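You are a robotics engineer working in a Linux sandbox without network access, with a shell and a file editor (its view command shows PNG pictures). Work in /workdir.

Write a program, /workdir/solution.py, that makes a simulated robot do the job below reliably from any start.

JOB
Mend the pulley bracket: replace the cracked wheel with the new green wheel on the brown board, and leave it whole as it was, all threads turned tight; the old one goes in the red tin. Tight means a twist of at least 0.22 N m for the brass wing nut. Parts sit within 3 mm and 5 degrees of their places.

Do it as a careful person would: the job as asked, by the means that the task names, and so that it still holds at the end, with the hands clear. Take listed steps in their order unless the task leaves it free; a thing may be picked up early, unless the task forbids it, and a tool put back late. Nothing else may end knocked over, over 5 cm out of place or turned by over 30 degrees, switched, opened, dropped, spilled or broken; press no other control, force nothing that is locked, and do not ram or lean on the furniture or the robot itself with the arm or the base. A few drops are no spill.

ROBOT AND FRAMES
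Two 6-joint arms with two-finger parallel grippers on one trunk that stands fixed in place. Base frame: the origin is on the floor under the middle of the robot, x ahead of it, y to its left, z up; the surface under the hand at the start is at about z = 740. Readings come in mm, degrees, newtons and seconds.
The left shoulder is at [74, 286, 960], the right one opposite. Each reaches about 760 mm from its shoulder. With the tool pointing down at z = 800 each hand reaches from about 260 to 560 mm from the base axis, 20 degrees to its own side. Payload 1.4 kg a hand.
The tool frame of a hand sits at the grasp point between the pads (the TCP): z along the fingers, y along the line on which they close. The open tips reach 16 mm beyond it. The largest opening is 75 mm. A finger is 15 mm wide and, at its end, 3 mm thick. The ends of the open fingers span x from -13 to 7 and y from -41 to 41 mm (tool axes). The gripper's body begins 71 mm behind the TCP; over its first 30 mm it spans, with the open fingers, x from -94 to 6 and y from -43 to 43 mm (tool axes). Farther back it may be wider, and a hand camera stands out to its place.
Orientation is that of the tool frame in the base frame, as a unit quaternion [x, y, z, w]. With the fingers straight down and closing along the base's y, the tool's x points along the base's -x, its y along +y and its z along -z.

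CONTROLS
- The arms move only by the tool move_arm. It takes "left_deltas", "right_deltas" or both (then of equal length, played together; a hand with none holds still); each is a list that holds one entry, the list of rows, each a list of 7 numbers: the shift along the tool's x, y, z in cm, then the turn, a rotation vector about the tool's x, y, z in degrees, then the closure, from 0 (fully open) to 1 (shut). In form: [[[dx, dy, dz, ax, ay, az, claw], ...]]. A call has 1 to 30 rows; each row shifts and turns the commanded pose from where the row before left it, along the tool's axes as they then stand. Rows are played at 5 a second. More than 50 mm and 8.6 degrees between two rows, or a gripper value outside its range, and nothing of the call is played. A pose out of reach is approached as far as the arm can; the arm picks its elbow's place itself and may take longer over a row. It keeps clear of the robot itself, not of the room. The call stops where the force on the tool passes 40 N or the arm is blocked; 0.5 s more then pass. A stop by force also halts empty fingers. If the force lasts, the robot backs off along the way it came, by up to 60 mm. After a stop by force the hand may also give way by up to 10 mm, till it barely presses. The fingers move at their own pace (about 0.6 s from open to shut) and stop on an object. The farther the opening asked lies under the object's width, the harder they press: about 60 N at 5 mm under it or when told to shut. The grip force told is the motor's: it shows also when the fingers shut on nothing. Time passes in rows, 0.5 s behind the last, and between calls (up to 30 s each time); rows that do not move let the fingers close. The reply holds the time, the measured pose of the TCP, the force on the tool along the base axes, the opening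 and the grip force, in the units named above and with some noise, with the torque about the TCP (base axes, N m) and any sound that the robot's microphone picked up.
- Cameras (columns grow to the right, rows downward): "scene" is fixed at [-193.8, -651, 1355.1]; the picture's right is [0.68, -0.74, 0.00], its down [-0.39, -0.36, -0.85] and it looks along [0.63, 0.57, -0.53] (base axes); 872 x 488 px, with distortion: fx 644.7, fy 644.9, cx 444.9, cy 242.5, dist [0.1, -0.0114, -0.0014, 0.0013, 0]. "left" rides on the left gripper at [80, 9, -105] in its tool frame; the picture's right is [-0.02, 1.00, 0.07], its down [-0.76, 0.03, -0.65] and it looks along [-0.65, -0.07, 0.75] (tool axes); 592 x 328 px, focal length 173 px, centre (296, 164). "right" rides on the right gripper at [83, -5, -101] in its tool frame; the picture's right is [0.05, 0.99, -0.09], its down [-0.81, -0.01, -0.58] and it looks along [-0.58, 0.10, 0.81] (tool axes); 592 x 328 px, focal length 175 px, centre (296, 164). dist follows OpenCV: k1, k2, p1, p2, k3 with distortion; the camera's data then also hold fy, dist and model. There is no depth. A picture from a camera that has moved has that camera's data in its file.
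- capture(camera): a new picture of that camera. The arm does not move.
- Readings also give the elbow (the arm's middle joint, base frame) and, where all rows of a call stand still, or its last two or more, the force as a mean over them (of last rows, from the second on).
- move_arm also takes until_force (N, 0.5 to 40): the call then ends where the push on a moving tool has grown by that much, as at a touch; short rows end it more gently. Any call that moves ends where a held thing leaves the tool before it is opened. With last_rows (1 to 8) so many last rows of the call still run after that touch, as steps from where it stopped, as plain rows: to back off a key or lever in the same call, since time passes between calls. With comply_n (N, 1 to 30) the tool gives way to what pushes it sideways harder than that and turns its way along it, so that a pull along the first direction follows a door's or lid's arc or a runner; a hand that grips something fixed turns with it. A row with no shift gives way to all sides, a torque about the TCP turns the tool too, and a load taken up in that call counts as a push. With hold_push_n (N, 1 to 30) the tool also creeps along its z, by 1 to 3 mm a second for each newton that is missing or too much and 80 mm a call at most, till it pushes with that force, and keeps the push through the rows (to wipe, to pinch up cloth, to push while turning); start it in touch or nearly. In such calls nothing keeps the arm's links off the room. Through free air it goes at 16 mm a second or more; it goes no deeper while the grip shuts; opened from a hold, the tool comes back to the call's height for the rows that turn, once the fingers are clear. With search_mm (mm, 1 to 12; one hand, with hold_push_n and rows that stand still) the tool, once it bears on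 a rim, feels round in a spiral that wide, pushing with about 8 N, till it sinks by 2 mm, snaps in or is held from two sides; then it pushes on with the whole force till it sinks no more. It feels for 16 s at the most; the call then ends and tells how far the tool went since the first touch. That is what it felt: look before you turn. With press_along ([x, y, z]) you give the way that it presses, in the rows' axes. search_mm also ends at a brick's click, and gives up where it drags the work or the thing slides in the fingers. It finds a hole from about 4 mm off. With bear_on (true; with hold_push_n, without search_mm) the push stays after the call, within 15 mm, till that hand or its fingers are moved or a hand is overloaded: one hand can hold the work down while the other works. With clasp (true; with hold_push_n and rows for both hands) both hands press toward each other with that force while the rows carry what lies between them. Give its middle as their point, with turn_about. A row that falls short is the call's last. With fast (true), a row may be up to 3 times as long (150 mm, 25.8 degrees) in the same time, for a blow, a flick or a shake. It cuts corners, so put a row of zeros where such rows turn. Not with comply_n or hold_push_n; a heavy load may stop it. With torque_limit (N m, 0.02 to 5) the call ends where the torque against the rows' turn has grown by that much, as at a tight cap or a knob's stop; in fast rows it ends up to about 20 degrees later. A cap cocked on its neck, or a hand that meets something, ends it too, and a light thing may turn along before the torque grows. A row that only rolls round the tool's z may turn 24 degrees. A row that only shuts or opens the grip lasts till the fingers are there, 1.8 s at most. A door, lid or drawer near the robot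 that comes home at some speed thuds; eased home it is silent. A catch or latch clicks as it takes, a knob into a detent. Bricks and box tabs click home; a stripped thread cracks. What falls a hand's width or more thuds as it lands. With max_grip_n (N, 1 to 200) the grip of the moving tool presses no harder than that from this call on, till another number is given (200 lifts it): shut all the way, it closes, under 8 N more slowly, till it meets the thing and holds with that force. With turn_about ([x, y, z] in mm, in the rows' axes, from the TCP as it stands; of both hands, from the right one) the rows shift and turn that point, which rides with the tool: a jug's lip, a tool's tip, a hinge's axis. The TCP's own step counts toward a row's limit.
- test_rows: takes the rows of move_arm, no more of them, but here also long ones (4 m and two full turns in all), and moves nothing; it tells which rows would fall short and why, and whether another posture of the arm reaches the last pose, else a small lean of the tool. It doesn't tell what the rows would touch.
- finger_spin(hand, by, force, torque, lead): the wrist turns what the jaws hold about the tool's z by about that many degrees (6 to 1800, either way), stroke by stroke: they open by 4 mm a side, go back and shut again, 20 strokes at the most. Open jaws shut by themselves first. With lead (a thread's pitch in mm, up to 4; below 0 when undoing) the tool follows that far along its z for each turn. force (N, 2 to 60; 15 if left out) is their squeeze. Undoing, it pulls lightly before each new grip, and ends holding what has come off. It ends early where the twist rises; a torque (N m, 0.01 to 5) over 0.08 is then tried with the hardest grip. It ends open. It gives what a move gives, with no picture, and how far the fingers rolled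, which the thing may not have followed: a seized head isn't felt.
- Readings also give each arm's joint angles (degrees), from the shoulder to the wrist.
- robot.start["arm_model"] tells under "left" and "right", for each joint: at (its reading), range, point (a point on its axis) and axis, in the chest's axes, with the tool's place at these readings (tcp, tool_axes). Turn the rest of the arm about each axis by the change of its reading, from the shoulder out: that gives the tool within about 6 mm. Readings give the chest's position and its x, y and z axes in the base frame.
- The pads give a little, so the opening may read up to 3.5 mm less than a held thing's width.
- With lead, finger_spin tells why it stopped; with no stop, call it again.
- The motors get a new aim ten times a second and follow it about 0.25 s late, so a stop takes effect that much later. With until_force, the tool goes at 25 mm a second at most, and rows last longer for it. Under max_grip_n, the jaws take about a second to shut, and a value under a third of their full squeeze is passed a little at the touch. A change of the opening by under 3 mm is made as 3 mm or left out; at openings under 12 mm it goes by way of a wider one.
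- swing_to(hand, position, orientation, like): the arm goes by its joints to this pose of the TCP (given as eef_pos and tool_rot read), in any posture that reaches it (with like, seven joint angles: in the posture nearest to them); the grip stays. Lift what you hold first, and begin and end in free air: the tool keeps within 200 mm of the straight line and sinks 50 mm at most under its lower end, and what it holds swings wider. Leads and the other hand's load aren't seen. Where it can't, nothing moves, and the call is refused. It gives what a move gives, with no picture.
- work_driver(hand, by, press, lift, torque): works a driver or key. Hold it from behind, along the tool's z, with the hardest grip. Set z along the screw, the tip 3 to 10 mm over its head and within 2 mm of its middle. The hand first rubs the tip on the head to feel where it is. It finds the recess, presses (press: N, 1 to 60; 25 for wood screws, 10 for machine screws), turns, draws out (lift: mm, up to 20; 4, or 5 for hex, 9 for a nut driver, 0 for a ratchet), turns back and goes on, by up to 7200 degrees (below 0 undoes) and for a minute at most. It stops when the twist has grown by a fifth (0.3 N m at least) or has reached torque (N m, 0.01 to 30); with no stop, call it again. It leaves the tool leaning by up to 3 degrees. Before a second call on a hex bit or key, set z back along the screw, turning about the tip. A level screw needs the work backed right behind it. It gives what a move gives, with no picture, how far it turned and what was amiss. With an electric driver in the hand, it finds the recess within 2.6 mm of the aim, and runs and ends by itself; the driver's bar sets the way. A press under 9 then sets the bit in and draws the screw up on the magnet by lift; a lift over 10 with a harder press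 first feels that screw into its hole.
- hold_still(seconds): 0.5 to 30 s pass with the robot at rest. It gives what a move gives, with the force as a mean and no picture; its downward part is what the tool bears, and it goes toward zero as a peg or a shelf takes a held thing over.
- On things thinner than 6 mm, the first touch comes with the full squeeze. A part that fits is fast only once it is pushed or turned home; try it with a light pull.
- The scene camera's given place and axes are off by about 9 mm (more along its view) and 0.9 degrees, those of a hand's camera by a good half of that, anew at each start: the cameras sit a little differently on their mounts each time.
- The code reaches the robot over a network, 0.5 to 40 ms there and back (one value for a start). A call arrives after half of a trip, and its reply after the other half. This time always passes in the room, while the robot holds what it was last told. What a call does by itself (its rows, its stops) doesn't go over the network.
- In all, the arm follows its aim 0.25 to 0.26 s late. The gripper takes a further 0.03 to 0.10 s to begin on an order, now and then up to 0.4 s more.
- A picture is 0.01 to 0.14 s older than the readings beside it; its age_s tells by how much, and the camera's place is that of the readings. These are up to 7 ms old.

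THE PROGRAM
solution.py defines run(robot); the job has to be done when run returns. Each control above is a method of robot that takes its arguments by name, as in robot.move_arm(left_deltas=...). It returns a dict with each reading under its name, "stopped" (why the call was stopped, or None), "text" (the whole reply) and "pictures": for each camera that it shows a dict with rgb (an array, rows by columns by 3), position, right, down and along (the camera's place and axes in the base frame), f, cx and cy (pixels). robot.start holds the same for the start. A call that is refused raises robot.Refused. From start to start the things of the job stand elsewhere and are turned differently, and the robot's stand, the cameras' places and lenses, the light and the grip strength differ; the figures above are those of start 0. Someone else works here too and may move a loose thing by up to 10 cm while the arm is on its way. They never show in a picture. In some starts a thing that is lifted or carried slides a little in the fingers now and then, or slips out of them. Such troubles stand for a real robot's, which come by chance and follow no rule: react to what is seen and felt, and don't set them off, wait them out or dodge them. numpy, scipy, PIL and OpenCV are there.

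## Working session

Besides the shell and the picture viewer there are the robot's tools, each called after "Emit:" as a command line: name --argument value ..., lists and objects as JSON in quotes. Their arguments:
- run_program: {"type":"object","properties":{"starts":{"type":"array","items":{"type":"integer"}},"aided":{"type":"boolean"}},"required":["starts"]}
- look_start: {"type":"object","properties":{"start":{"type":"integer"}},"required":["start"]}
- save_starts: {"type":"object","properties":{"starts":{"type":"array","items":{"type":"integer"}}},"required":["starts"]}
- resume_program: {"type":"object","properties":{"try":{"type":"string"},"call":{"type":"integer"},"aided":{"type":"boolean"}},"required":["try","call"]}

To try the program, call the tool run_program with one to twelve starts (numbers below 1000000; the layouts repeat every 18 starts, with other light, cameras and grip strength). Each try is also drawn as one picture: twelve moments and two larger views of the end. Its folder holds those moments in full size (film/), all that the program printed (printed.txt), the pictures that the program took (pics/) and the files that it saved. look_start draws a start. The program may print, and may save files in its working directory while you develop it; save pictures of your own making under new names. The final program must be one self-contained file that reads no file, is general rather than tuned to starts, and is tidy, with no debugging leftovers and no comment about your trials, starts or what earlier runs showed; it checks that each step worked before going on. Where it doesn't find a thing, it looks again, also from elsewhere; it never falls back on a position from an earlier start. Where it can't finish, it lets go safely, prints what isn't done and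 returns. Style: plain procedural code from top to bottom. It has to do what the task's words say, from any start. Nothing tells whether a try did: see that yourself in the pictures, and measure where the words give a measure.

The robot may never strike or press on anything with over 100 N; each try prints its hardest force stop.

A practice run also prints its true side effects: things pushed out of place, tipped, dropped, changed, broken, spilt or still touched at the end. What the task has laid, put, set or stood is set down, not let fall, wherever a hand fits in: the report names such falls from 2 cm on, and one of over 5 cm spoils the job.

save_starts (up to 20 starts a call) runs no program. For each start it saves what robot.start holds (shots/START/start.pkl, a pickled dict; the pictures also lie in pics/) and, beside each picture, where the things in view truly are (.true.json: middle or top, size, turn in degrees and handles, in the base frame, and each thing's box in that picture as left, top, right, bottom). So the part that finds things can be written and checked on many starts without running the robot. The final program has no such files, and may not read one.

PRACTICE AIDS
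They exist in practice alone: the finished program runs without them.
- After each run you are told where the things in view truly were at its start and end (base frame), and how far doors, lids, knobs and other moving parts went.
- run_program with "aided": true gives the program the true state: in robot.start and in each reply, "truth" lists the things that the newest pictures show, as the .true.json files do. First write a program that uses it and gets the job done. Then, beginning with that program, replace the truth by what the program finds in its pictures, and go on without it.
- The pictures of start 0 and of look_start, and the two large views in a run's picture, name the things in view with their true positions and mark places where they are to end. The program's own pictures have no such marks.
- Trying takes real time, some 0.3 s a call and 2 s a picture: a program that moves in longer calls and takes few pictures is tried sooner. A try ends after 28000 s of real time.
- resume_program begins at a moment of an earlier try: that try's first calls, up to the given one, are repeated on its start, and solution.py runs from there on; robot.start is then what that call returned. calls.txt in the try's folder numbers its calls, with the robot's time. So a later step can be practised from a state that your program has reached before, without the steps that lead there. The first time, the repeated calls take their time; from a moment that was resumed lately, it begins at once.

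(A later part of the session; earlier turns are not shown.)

```bash
cd /workdir && sed -n 1,620p solution.py
```

```text
"""Replace the cracked wheel of the pulley bracket.

The work is planned in the board frame: its origin lies on the board under the
middle of the bracket, x points away from the robot, y along the bracket to its
wall plate, z up. Lengths are in mm, angles in degrees, poses are 4x4 matrices.
A hand's pose is that of its pinch point, just behind the fingertips.
"""
import cv2
import numpy as np
from scipy.optimize import least_squares
from scipy.spatial import ConvexHull, cKDTree
from scipy.spatial.transform import Rotation

HANDS = ("left", "right")
SIDE = {"left": 1, "right": -1}
OTHER = {"left": "right", "right": "left"}

# The arm: place of its first joint, link lengths, joint ranges and stiffness (N m per radian).
ARM_BASE = np.array([60.0, 300.0, 960.0])
SHOULDER, UPPER_ARM, FOREARM, WRIST, FOREARM_BEND = 20.0, 264.0, 252.2, 73.8, 13.77
WRIST_TO_TCP = np.array([44.0, 0.0, 166.5])
JOINT_LOW = np.array([-145.0, -88.0, 30.0, -88.0, -88.0, -118.0])
JOINT_HIGH = np.array([145.0, 118.0, 165.0, 88.0, 88.0, 118.0])
JOINT_STIFFNESS = np.array([450.0, 450.0, 450.0, 12.0, 12.0, 12.0])
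BODY_FRONT = 176.0  # a hand's camera must stay ahead of this, in the base frame
PINCH = np.array([1.0, 0.0, 11.0])  # the pinch point in the tool frame
FULL_OPENING = 75.0
# Outline of a finger as its camera sees it: tool x, thickness, tool z.
FINGER = np.array([[-39.1, 0, -33.6], [-16.4, 0, 1.8], [-3.8, 0, 16], [6.7, 0, 16],
                   [7.5, 2.5, 16], [7.3, 5.2, 2.1], [7.5, 7.4, -11.3], [7.5, 15.3, -30.2],
                   [7.5, 21.7, -45.6]])

# The bracket: places of its axles and studs, and heights of the parts' undersides.
AXLES = (-99.0, -33.0, 33.0, 99.0)
STUD_Y, STUD_TOP, AXLE_TOP = 155.0, 63.5, 30.0
WHEEL_SEAT, BAR_SEAT, NUT_SEAT, THREAD_TOP, CAP_SEAT = 6.0, 23.5, 31.5, 39.0, 55.5
PITCH = 1.25
BOARD_X, BOARD_Y, TABLE = (-150.0, 70.0), 450.0, -8.0
ROUGH_TABLE_HEIGHT = 740.0
TIN_INSIDE, TIN_FLOOR = (50.0, 40.0), 4.0

# For each grasp: height of the pinch over the part's underside, width there, jaw opening.
GRASPS = {"cap": (11.0, 15.0, 32.0), "nut": (10.0, 15.6, 26.0), "wings": (13.5, 40.0, 52.0),
          "bar": (9.0, 22.0, 36.0), "wheel": (11.5, 52.0, 61.0)}
BAR_GRASP_Y = 131.0
# Where parts are kept while off the bracket (y counts towards the hand's own side).
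RESTING_PLACES = {"cap": (-108, 198), "nut": (-120, 135), "bar": (-66, 0), "wheel": (-116, 55)}
# How the hand may lean and slant in order to reach, the handiest first.
LEANS = [(lean, 0) for lean in (*range(15, 39), 10, 5, 0)]
BAR_LEANS = LEANS[:15] + [(30, slant) for slant in range(13)]
RIGHTING_LEANS = range(-35, 46, 5)
TIP = 9.0  # least height of the pinch point over a surface
CLEAR = 95.0  # height at which a hand passes over all that stands on the board

# A nut is spun with the half-open fingers, like a fork, and tightened with a grip on its hub.
FORK_GAP, FORK_UP = 24.0, 74.0  # the fork's opening, and its height over the wings
SWING = 100.0  # how far the wrist rolls either way
PLAY = {1: 46.0, -1: 52.0}  # how far the fork turns, by its sense, till it meets the wings
HUB_FLAT = -22.5  # the angle to the wings at which the hub offers two flats
TIGHT = 0.45  # N m as read: the 0.22 that count as tight, with a margin for the joints' friction

# For each colour of a part, the kinds of things that may pass for it in a picture.
LOOKS_LIKE = {"green": ["wheel"], "red": [], "brass": ["nut"], "black": ["cap", "bracket", "bar"],
              "cream": ["nut"], "steel": ["bracket", "cap"]}
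# How small parts can lie on the flat: tipped by one angle, rolled about their axis by the other.
WAYS_TO_LIE = {"cap": [(0, 0), (90, 0), (180, 0)],
               "nut": [(0, 0), (90, -18), (90, 18), (122, 0), (180, 0)]}
# The share of a part's outline that must lie on edges, and what is taken off if it seems to lean.
LEAST_SHARE = {"cap": 0.6, "nut": 0.6, "wheel": 0.6, "bar": 0.6, "tin": 0.35}
LEANING_DOUBT = {"cap": 0.2, "nut": 0.1, "wheel": 0.08, "bar": 0.1, "tin": 0.3}
COMPASS = np.array([np.cos(np.arange(24) * np.pi / 12), np.sin(np.arange(24) * np.pi / 12)])

state = {}
arms = {}
parts = {}


class Failed(Exception):
    """A step of the job did not work."""


# ---------------------------------------------------------------- geometry

def frame(rotation=np.eye(3), place=(0, 0, 0)):
    pose = np.eye(4)
    pose[:3, :3], pose[:3, 3] = rotation, place
    return pose


def shift(x=0.0, y=0.0, z=0.0):
    return frame(place=(x, y, z))


def turn(axes, degrees):
    return Rotation.from_euler(axes, degrees, degrees=True).as_matrix()


def upright(x, y, z, yaw=0.0):
    return frame(turn("z", yaw), (x, y, z))


def inverse(pose):
    return frame(pose[:3, :3].T, -pose[:3, :3].T @ pose[:3, 3])


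def apply(pose, points):
    return np.asarray(points, float) @ pose[:3, :3].T + pose[:3, 3]


def turn_vector(rotation):
    return Rotation.from_matrix(rotation).as_rotvec(degrees=True)


def turn_by(vector):
    return Rotation.from_rotvec(vector, degrees=True).as_matrix()


def difference(pose, other):
    """Shift and turn, in the outer frame, that lead from other to pose."""
    return np.r_[pose[:3, 3] - other[:3, 3], turn_vector(pose[:3, :3] @ other[:3, :3].T)]


def displaced(pose, change):
    return frame(turn_by(change[3:]) @ pose[:3, :3], pose[:3, 3] + change[:3])


def heading(vector):
    return np.degrees(np.arctan2(vector[1], vector[0]))


def wrap(angle, period=360.0):
    return (angle + period / 2) % period - period / 2


def tilt(pose):
    return np.degrees(np.arccos(np.clip(pose[2, 2], -1, 1)))


def length(vector):
    return float(np.linalg.norm(vector))


def hand_pose(place, yaw, lean, slant=0.0):
    """Fingers down, their tips leaning towards the heading yaw and slanting away from the robot."""
    return frame(turn("YZY", [-slant, yaw, 180 - lean]), place)


# ---------------------------------------------------------------- arm model

def forward(hand, joints):
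    """Pose of the pinch point in the base frame."""
    pitch = np.cumsum(joints[1:4])
    angles = np.radians(pitch - [0, FOREARM_BEND, 0])
    links = np.array([UPPER_ARM, FOREARM, WRIST])
    out, bearing = SHOULDER + links @ np.sin(angles), np.radians(joints[0])
    wrist = ARM_BASE * [1, SIDE[hand], 1] + [out * np.cos(bearing), out * np.sin(bearing),
                                             links @ np.cos(angles)]
    rotation = turn("ZYX", [joints[0], pitch[2], joints[4]]) @ turn("z", joints[5])
    return frame(rotation, wrist + rotation @ (WRIST_TO_TCP + PINCH))


def joints_for(hand, pose):
    """Joint angles for a pose in the base frame; out of reach, the elbow comes out straight."""
    rotation = pose[:3, :3]
    wrist = pose[:3, 3] - rotation @ (WRIST_TO_TCP + PINCH) - ARM_BASE * [1, SIDE[hand], 1]
    bearing = heading(wrist)
    pitch, side, roll = Rotation.from_matrix(turn("z", -bearing) @ rotation).as_euler("YXZ", True)
    pitch %= 360
    out = np.hypot(*wrist[:2]) - SHOULDER - WRIST * np.sin(np.radians(pitch))
    up = wrist[2] - WRIST * np.cos(np.radians(pitch))
    cosine = (out ** 2 + up ** 2 - UPPER_ARM ** 2 - FOREARM ** 2) / (2 * UPPER_ARM * FOREARM)
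    bend = np.arccos(np.clip(cosine, -1, 1))
    shoulder = heading([up, out]) - heading([UPPER_ARM + FOREARM * np.cos(bend),
                                             FOREARM * np.sin(bend)])
    elbow = np.degrees(bend) + FOREARM_BEND
    return np.array([bearing, shoulder, elbow, pitch - shoulder - elbow, side, roll])


def joint_errors(errors, joints):
    """What the true joint angles have over their readings: offsets and sag."""
    sag = errors[9] * (np.sin(np.radians(joints[1])) - 0.6)
    return np.r_[0, errors[4] + sag, errors[5:9]]


def to_board(hand, joints, errors):
    return inverse(upright(*errors[:4])) @ forward(hand, joints + joint_errors(errors, joints))


def motor_joints(hand, pose):
    """The joint readings at which the hand truly has this pose in the board frame."""
    arm = arms[hand]
    joints = joints_for(hand, upright(*arm["errors"][:4]) @ displaced(pose, -arm["rest"]))
    return joints - joint_errors(arm["errors"], joints)


def where(hand):
    """True pose of the hand in the board frame."""
    arm = arms[hand]
    return displaced(to_board(hand, joints_for(hand, arm["read"]), arm["errors"]), arm["rest"])


def in_reach(hand, pose):
    """Whether the joints allow a pose, with the hand's camera clear of the robot's body."""
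    joints = motor_joints(hand, pose)
    camera = forward(hand, joints) @ arms[hand]["mount"]
    return np.all((joints > JOINT_LOW) & (joints < JOINT_HIGH)) and camera[0, 3] > BODY_FRONT


def least_lean(hand, stations, leans=LEANS):
    """The first lean and slant with which the hand reaches each place and heading, or None."""
    for lean in leans:
        if all(in_reach(hand, hand_pose(place, yaw, *lean)) for place, yaw in stations):
            return lean
    return None


def bearing_to(hand, place):
    base = apply(inverse(upright(*arms[hand]["errors"][:4])), ARM_BASE * [1, SIDE[hand], 1])
    return heading(np.asarray(place)[:2] - base[:2])


def wrist_gap(hand, pose):
    """How much room a hand at this pose leaves between its wrist and the other one."""
    wrists = [apply(each, -WRIST_TO_TCP - PINCH)
              for each in (aim_for(hand, pose), arms[OTHER[hand]]["read"])]
    return length((wrists[0] - wrists[1])[:2]) - 152


def learn_pose(hand, seen):
    """Refit the board's place and the arm's joint errors to all poses seen so far."""
    arm = arms[hand]
    joints = joints_for(hand, arm["read"])
    if all(np.abs(joints - old).max() > 4 for old, _ in arm["sightings"]):
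        arm["sightings"].append((joints, seen))

        def misfit(errors):
            gaps = [difference(pose, to_board(hand, old, errors)) * [1, 1, 1, 4, 4, 4]
                    for old, pose in arm["sightings"][-30:]]
            prior = (errors[4:] - [0, 0, 0, 0, 0, 0.7]) / [0.4, 0.4, 4, 4, 4, 0.4]
            return np.concatenate(gaps + [prior])

        arm["errors"] = least_squares(misfit, arm["errors"], loss="soft_l1", max_nfev=25).x
    arm["rest"] = difference(seen, to_board(hand, joints, arm["errors"]))


# ---------------------------------------------------------------- motion

def take_readings(reply):
    state["snaps"] += "snap" in reply["text"]
    for hand in HANDS:
        tcp = frame(Rotation.from_quat(reply[hand + "_tool_rot"]).as_matrix(),
                    reply[hand + "_eef_pos"])
        arms[hand].update(read=tcp @ shift(*PINCH), opening=reply[hand + "_opening"],
                          force=np.array(reply[hand + "_wrist_force"]),
                          torque=np.array(reply[hand + "_ft_torque"]))


def row_to(hand, aim):
    arm = arms[hand]
    step = shift(*PINCH) @ inverse(arm["aim"]) @ aim @ shift(*-PINCH)
    way, spin = step[:3, 3].round(1), turn_vector(step[:3, :3]).round(1)
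    arm["aim"] = arm["aim"] @ shift(*-PINCH) @ frame(turn_by(spin), way) @ shift(*PINCH)
    return np.r_[way / 10, spin, 1 - arm["gap"] / FULL_OPENING].tolist()


def play(tracks, **options):
    """Send each hand's motors through its poses in the base frame. False if that was cut short."""
    for first in range(0, max(map(len, tracks.values())), 30):
        deltas = {hand + "_deltas": [[row_to(hand, aim) for aim in aims[first:first + 30]]]
                  for hand, aims in tracks.items()}
        fast = any(length(row[:3]) > 4.9 or length(row[3:6]) > 8.5
                   for rows, in deltas.values() for row in rows)
        reply = state["robot"].move_arm(**deltas, fast=fast, **options)
        take_readings(reply)
        if reply["stopped"] or "out of reach" in reply["text"]:
            for hand in tracks:
                arms[hand]["aim"] = arms[hand]["read"]
            if "left the tool" in reply["text"]:
                raise Failed("a part slipped out of the fingers")
            return False
    return True


def between(start, end, share):
    """A pose on the way from start to end; the hand swings round by its front."""
    yaws = [wrap(heading(pose[:, 1]) - 90) for pose in (start, end)]
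    first, last = (turn("z", -yaw) @ pose[:3, :3] for yaw, pose in zip(yaws, (start, end)))
    leaning = turn_by(share * turn_vector(last @ first.T)) @ first
    return frame(turn("z", np.interp(share, (0, 1), yaws)) @ leaning,
                 (start + share * (end - start))[:3, 3])


def pace(start, end, speed):
    """How much of a move is done after each of its rows, easing in and out."""
    half = difference(between(start, end, 0.5), start)
    way, swing = 2 * length(half[:3]), 2 * length(half[3:])
    if way < 5 and swing < 3:
        return [1.0]
    cruise = 5 * max(way / speed, swing / np.clip(0.7 * speed, 35, 110))
    weights = np.r_[0.5, np.ones(int(np.ceil(max(cruise - 1.3, 0)))), 0.6, 0.2]
    return np.cumsum(weights) / weights.sum()


def glide(*stops, speed=160.0):
    """Go straight from stop to stop; each holds poses in the base frame, by hand."""
    tracks = {hand: [arms[hand]["aim"]] for hand in stops[0]}
    for stop in stops:
        shares = max((pace(tracks[hand][-1], stop[hand], speed) for hand in stop), key=len)
        for hand in stop:
            tracks[hand] += [between(tracks[hand][-1], stop[hand], share) for share in shares]
    return play({hand: track[1:] for hand, track in tracks.items()})


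def aim_for(hand, pose):
    return forward(hand, motor_joints(hand, pose))


def move(*stops, speed=160.0):
    """Go straight from stop to stop; each holds poses in the board frame, by hand."""
    return glide(*({hand: aim_for(hand, pose) for hand, pose in stop.items()} for stop in stops),
                 speed=speed)


def present(*hands):
    return {hand: where(hand) for hand in hands}


def raised(poses, by):
    return {hand: shift(z=by) @ pose for hand, pose in poses.items()}


def at_least(poses, height):
    return {hand: shift(z=max(height - pose[2, 3], 0)) @ pose for hand, pose in poses.items()}


def travel(poses, height=CLEAR):
    """Go to the poses, over the top of all that stands on the board."""
    here = present(*poses)
    gaps = [difference(poses[hand], here[hand]) for hand in poses]
    stops = [poses]
    if any(length(gap[:2]) > 12 or length(gap[3:]) > 25 for gap in gaps):
        stops = [at_least(end, height) for end in (here, poses)
                 if any(pose[2, 3] < height - 3 for pose in end.values())] + stops
    if not move(*stops):
        raise Failed("a move was cut short")


def settle(poses, within=0.6):
    """In free air, take out what the soft joints leave between the hands and their poses."""
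    for _ in range(3):
        if any(where(hand)[2, 3] > pose[2, 3] + 4 and arms[hand]["force"][2] > 12
               for hand, pose in poses.items()):
            raise Failed("something lay under the fingers")
        off = {hand: pose for hand, pose in poses.items()
               if length(difference(pose, where(hand)) * [1, 1, 0.5, 0.3, 0.3, 0.3]) > within}
        if not off:
            return
        for hand in off:
            arm = arms[hand]
            arm["aim"] = displaced(arm["aim"], 0.8 * difference(arm["read"], arm["aim"]))
        move(off, speed=40)


def set_fingers(hands, opening, squeeze=200.0):
    for hand in hands:
        arms[hand]["gap"] = opening
    play({hand: [arms[hand]["aim"]] * 2 for hand in hands}, max_grip_n=squeeze)


def push(poses, way, force, step=3.0):
    """Go up or down by way in short steps; each hand stops where it meets the force.

    Gives the poses last asked for, and the hands that met the force."""
    resting = {hand: arms[hand]["force"][2] for hand in poses}
    poses, met = dict(poses), []
    count = int(np.ceil(abs(way) / step))
    for _ in range(count):
        going = raised({hand: poses[hand] for hand in poses if hand not in met}, way / count)
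        poses.update(going)
        whole = move(going)
        met += [hand for hand in going
                if not whole or (resting[hand] - arms[hand]["force"][2]) * np.sign(way) > force]
        if len(met) == len(poses) or np.ptp([pose[2, 3] for pose in poses.values()]) > 14:
            break
    return poses, met


def go_home(*hands):
    travel({hand: hand_pose((-80, SIDE[hand] * 220, 110), 0, 15) for hand in hands})


def loaded_aim(hand, pose, force):
    """The aim at which the soft joints press straight down with this force at this pose."""
    joints = motor_joints(hand, pose)
    levers = np.array([forward(hand, joints + step)[2, 3] - forward(hand, joints)[2, 3]
                       for step in 0.01 * np.eye(6)]) / np.radians(0.01) / 1000
    return forward(hand, joints - np.degrees(force * levers / JOINT_STIFFNESS))


# ---------------------------------------------------------------- shapes

def solid(corners, outline=True):
    """A convex body: its faces' planes, and its edges in short pieces with their two faces."""
    hull = ConvexHull(np.array(corners, float))
    ends, faces = [], []
    for index, neighbours in enumerate(hull.neighbors):
        for other in neighbours[neighbours > index]:
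            pair = hull.equations[[index, other]]
            if outline and pair[0, :3] @ pair[1, :3] < 0.9999:
                a, b = hull.points[np.intersect1d(hull.simplices[index], hull.simplices[other])]
                stops = np.linspace(a, b, int(length(b - a) / 20) + 2)
                ends += zip(stops[:-1], stops[1:])
                faces += [pair] * (len(stops) - 1)
    return {"corners": hull.points[hull.vertices],
            "planes": np.unique(hull.equations.round(5), axis=0),
            "ends": np.reshape(ends, (-1, 2, 3)), "faces": np.reshape(faces, (-1, 2, 4))}


def box(xs, ys, zs):
    return np.array([(x, y, z) for x in xs for y in ys for z in zs], float)


def block(xs, ys, zs):
    return solid(box(xs, ys, zs))


def turned(profile, y=0.0, outline=True):
    """A round body about an upright axis, from pairs of radius and height."""
    angles = np.linspace(0, 2 * np.pi, 36 if profile[0][0] > 10 else 20, endpoint=False)
    return solid([(r * np.cos(a), y + r * np.sin(a), z) for r, z in profile for a in angles],
                 outline)


def hole(radius, z, y=0.0):
    return turned([(radius, z), (radius - 0.05, z + 0.01)], y)


def make_shapes():
    """Bodies of each kind of thing, about the middle of its underside.

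    The bracket comes with its board and with the stop blocks that keep it in place."""
    bracket = [block((-149.9, 69.6), (-449.5, 449.5), (-7.5, 0)),
               block((-21.65, 21.65), (-194.5, 189.1), (0, 5.4)),
               block((-44.9, 44.9), (189.1, 195), (0, 69.7))]
    bracket += [turned([(4, 5.4), (4, AXLE_TOP)], y) for y in AXLES]
    for s in (-1, 1):
        bracket += [turned([(7.5, 5.4), (7.5, BAR_SEAT)], s * STUD_Y, outline=False),
                    turned([(4, BAR_SEAT), (4, STUD_TOP - 1), (3.2, STUD_TOP)], s * STUD_Y),
                    block((-13.8, 13.8), (s * 195.7, s * 204.4), (0, 5.7))]
        bracket += [block((t * 22.6, t * 31.4), (s * 141.2, s * 168.8), (0, 5.7)) for t in (-1, 1)]
    wing = [(7, 2.5), (12.6, 3.2), (20, 12.4), (18.2, 19.8), (12.2, 19.8), (7, 9.9)]
    nut = [turned([(7.8, 0), (7.8, 10)])]
    nut += [solid([(x, s * y, z) for y, z in wing for x in (-1.75, 1.75)]) for s in (-1, 1)]
    bar = [block((-11, 11), (-172, 172), (0, 7.85))]
    bar += [hole(4.85, 7.85, y) for y in AXLES + (-STUD_Y, STUD_Y)]
    angles = np.radians(np.r_[0:360:30, 89.9:360:90] + 0.05)
    ways = np.c_[np.cos(angles), np.sin(angles)]
    tin = [solid([(*corner, z) for radius, z in ((5, 0), (8, 28.8), (7, 30))
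                  for corner in np.sign(ways) * [47, 37] + radius * ways])]
    return {"bracket": bracket, "nut": nut, "bar": bar, "tin": tin,
            "wheel": [turned([(25.9, 0), (25.9, 15.8)]), hole(4.6, 15.8)],
            "cap": [turned([(7.45, 0), (7.45, 14.5), (5, 17)]), hole(4.5, 0)]}


SHAPES = make_shapes()
BOARD = SHAPES["bracket"][0]
CORNERS = {kind: np.vstack([body["corners"] for body in SHAPES[kind]]) for kind in SHAPES}


# ---------------------------------------------------------------- fitting shapes to pictures

def camera_pose(picture):
    axes = np.array([picture["right"], picture["down"], picture["along"]], float).T
    return frame(Rotation.from_matrix(axes).as_matrix(), picture["position"])


def make_view(picture):
    """A picture ready for use; 'pose' is its camera's pose, 'hidden' marks what the hands cover."""
    rgb = np.asarray(picture["rgb"], np.float32)
    return {"rgb": rgb, "light": (rgb / 255) ** 2.2, "f": picture["f"],
            "centre": np.array([picture["cx"], picture["cy"]]) - 0.5,
            "pose": camera_pose(picture), "hidden": np.zeros(rgb.shape[:2], np.uint8)}


def project(view, points):
    """Pixels of points that are given in the camera's frame."""
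    return view["f"] * points[..., :2] / np.maximum(points[..., 2:], 1.0) + view["centre"]


def pixels_of(view, points):
    return project(view, apply(inverse(view["pose"]), points))


def on_level(view, pixels, height):
    """Where the rays through these pixels meet a level plane."""
    rays = np.c_[(np.reshape(pixels, (-1, 2)) - view["centre"]) / view["f"],
                 np.ones(np.size(pixels) // 2)] @ view["pose"][:3, :3].T
    eye = view["pose"][:3, 3]
    return eye + rays * (height - eye[2]) / np.minimum(rays[:, 2:], -1e-3)


def sample(image, pixels, method=cv2.INTER_LINEAR):
    pixels = pixels.astype(np.float32)
    return cv2.remap(image, pixels[..., 0], pixels[..., 1], method)


def in_sight(view, pixels):
    rows, columns = view["hidden"].shape
    inside = np.all((pixels > 5) & (pixels < [columns - 6, rows - 6]), axis=1)
    x, y = pixels[inside].round().astype(int).T
    inside[inside] = view["hidden"][y, x] == 0
    return inside


def silhouette(view, hulls, grow=0):
    """Mask of convex point sets that are given in the camera's frame."""
    mask = np.zeros_like(view["hidden"])
    for points in hulls:
        if points[:, 2].max() > 10:
            pixels = project(view, points).round().astype(np.int32)
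            cv2.fillConvexPoly(mask, cv2.convexHull(pixels), 1)
    return cv2.dilate(mask, np.ones((2 * grow + 1, 2 * grow + 1), np.uint8))


def gripper_hulls(opening):
    """Convex point sets that cover a gripper, about its pinch point."""
    tip = np.vstack([FINGER[1:7], [-25, 0, -11.3]])
    root = np.array([FINGER[6], FINGER[1], [8, 36, -66], [8, 0, -72],
                     [-94, 0, -64], [-94, 28, -64]])
    hulls = [(half + [0, opening / 2, 0]) * [1, s, 1] for half in (tip, root) for s in (-1, 1)]
    hulls.append(box((8, -94), (-50, 50), (-64, -110)))
    return [hull - PINCH for hull in hulls]


def covered(body, eye, points):
    """Which of the points the body hides from the eye."""
    normals, offsets = body["planes"][:, :3], body["planes"][:, 3] + 0.2
    slope = (points - eye) @ normals.T
    crossing = -(normals @ eye + offsets) / np.where(np.abs(slope) < 1e-9, 1e-9, slope)
    enter = np.where(slope < 0, crossing, 0).max(axis=1)
    return enter < np.where(slope >= 0, crossing, 1).min(axis=1).clip(max=1)


def outline_points(view, things, screens=()):
    """Points about 2 px apart on the visible edges of things, with directions and weights.

    Things and screens are pairs of a kind and a pose; the points are in the camera's frame."""
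    things, screens = ([(kind, inverse(view["pose"]) @ pose) for kind, pose in group]
                       for group in (things, screens))
    pieces = []
    for kind, pose in things:
        eye = np.r_[inverse(pose)[:3, 3], 1]
        for body in SHAPES[kind]:
            front = body["faces"] @ eye > 0
            sharp = np.sum(body["faces"][:, 0, :3] * body["faces"][:, 1, :3], axis=1) < 0.5
            shown = (front[:, 0] != front[:, 1]) | (front[:, 0] & sharp)
            pieces.append(apply(pose, body["ends"][shown]))
    ends = np.vstack(pieces)
    ends = ends[ends[:, :, 2].min(axis=1) > 25]
    spans = np.linalg.norm(project(view, ends[:, 1]) - project(view, ends[:, 0]), axis=1)
    counts = np.ceil(spans / 2.2).clip(1, 60).astype(int)
    piece = np.repeat(np.arange(len(ends)), counts)
    along = (np.arange(len(piece)) - (np.cumsum(counts) - counts)[piece] + 0.5) / counts[piece]
    ways = (ends[:, 1] - ends[:, 0])[piece]
    points = ends[piece, 0] + along[:, None] * ways
    keep = np.nonzero(in_sight(view, project(view, points)) & (spans[piece] > 0.1))[0]
    for kind, pose in things + screens:
        back = inverse(pose)
        for body in SHAPES[kind]:
            keep = keep[~covered(body, back[:3, 3], apply(back, points[keep]))]
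    return points[keep], ways[keep], (spans / counts / 2.2)[piece][keep]


def image_normals(view, points, ways):
    pixels = project(view, points)
    along = project(view, points + 1e-3 * ways) - pixels
    along /= np.linalg.norm(along, axis=1, keepdims=True) + 1e-12
    return pixels, along[:, ::-1] * [-1, 1]


def edges_across(view, pixels, normals, reach):
    """Offsets and strengths of the picture's edges along each normal."""
    steps = np.arange(-reach - 1, reach + 1.01, 0.5)
    lines = pixels[:, None] + steps[:, None] * normals[:, None]
    aside = (normals[:, ::-1] * [1, -1])[:, None]
    light = sum(sample(view["light"], lines + k * aside, cv2.INTER_CUBIC) for k in (-1, 0, 1)) / 3
    slope = np.linalg.norm(light[:, 2:] - light[:, :-2], axis=2)
    before, here, after = slope[:, :-2], slope[:, 1:-1], slope[:, 2:]
    contrast = 116 * here / (np.abs(light[:, 2:-2]).mean(axis=2) + 0.01) ** 0.55
    peak = (here >= before) & (here > after) & (contrast > 8)
    peak &= here > 0.3 * cv2.dilate(here, np.ones((1, 9), np.uint8))
    offsets = steps[2:-2] + 0.25 * (before - after) / np.minimum(before - 2 * here + after, -1e-9)
    return np.where(peak, offsets, 0), peak * contrast / (contrast + 25)


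def crowded(pixels, normals):
    """Which outline points have another edge so near that the two blur together."""
    a, b = cKDTree(pixels).query_pairs(2.8, output_type="ndarray").T
    gap = pixels[b] - pixels[a]
    across = np.abs(np.sum(gap * normals[a], axis=1))
    beside = (across > 0.6) & (np.sum(gap ** 2, axis=1) - across ** 2 < 1.5)
    return np.isin(np.arange(len(pixels)), np.r_[a[beside], b[beside]])


def probe(view, things, screens, reach):
    """Outline points, their pixels per mm across the outline, their weights, the edges nearby."""
    points, ways, weights = outline_points(view, things, screens)
    if len(points) < 8:
        return None
    pixels, normals = image_normals(view, points, ways)
    depth = points[:, 2:]
    pulls = view["f"] / depth * np.c_[normals, -np.sum(normals * points[:, :2] / depth, axis=1)]
    return (apply(view["pose"], points), pulls @ view["pose"][:3, :3].T,
            weights * np.where(crowded(pixels, normals), 0.2, 1),
            *edges_across(view, pixels, normals, reach))


def fit_edges(views, things, pose, slack, screens, reaches):
    """Move a rigid group of things till its outline lies on the edges in the views.
```

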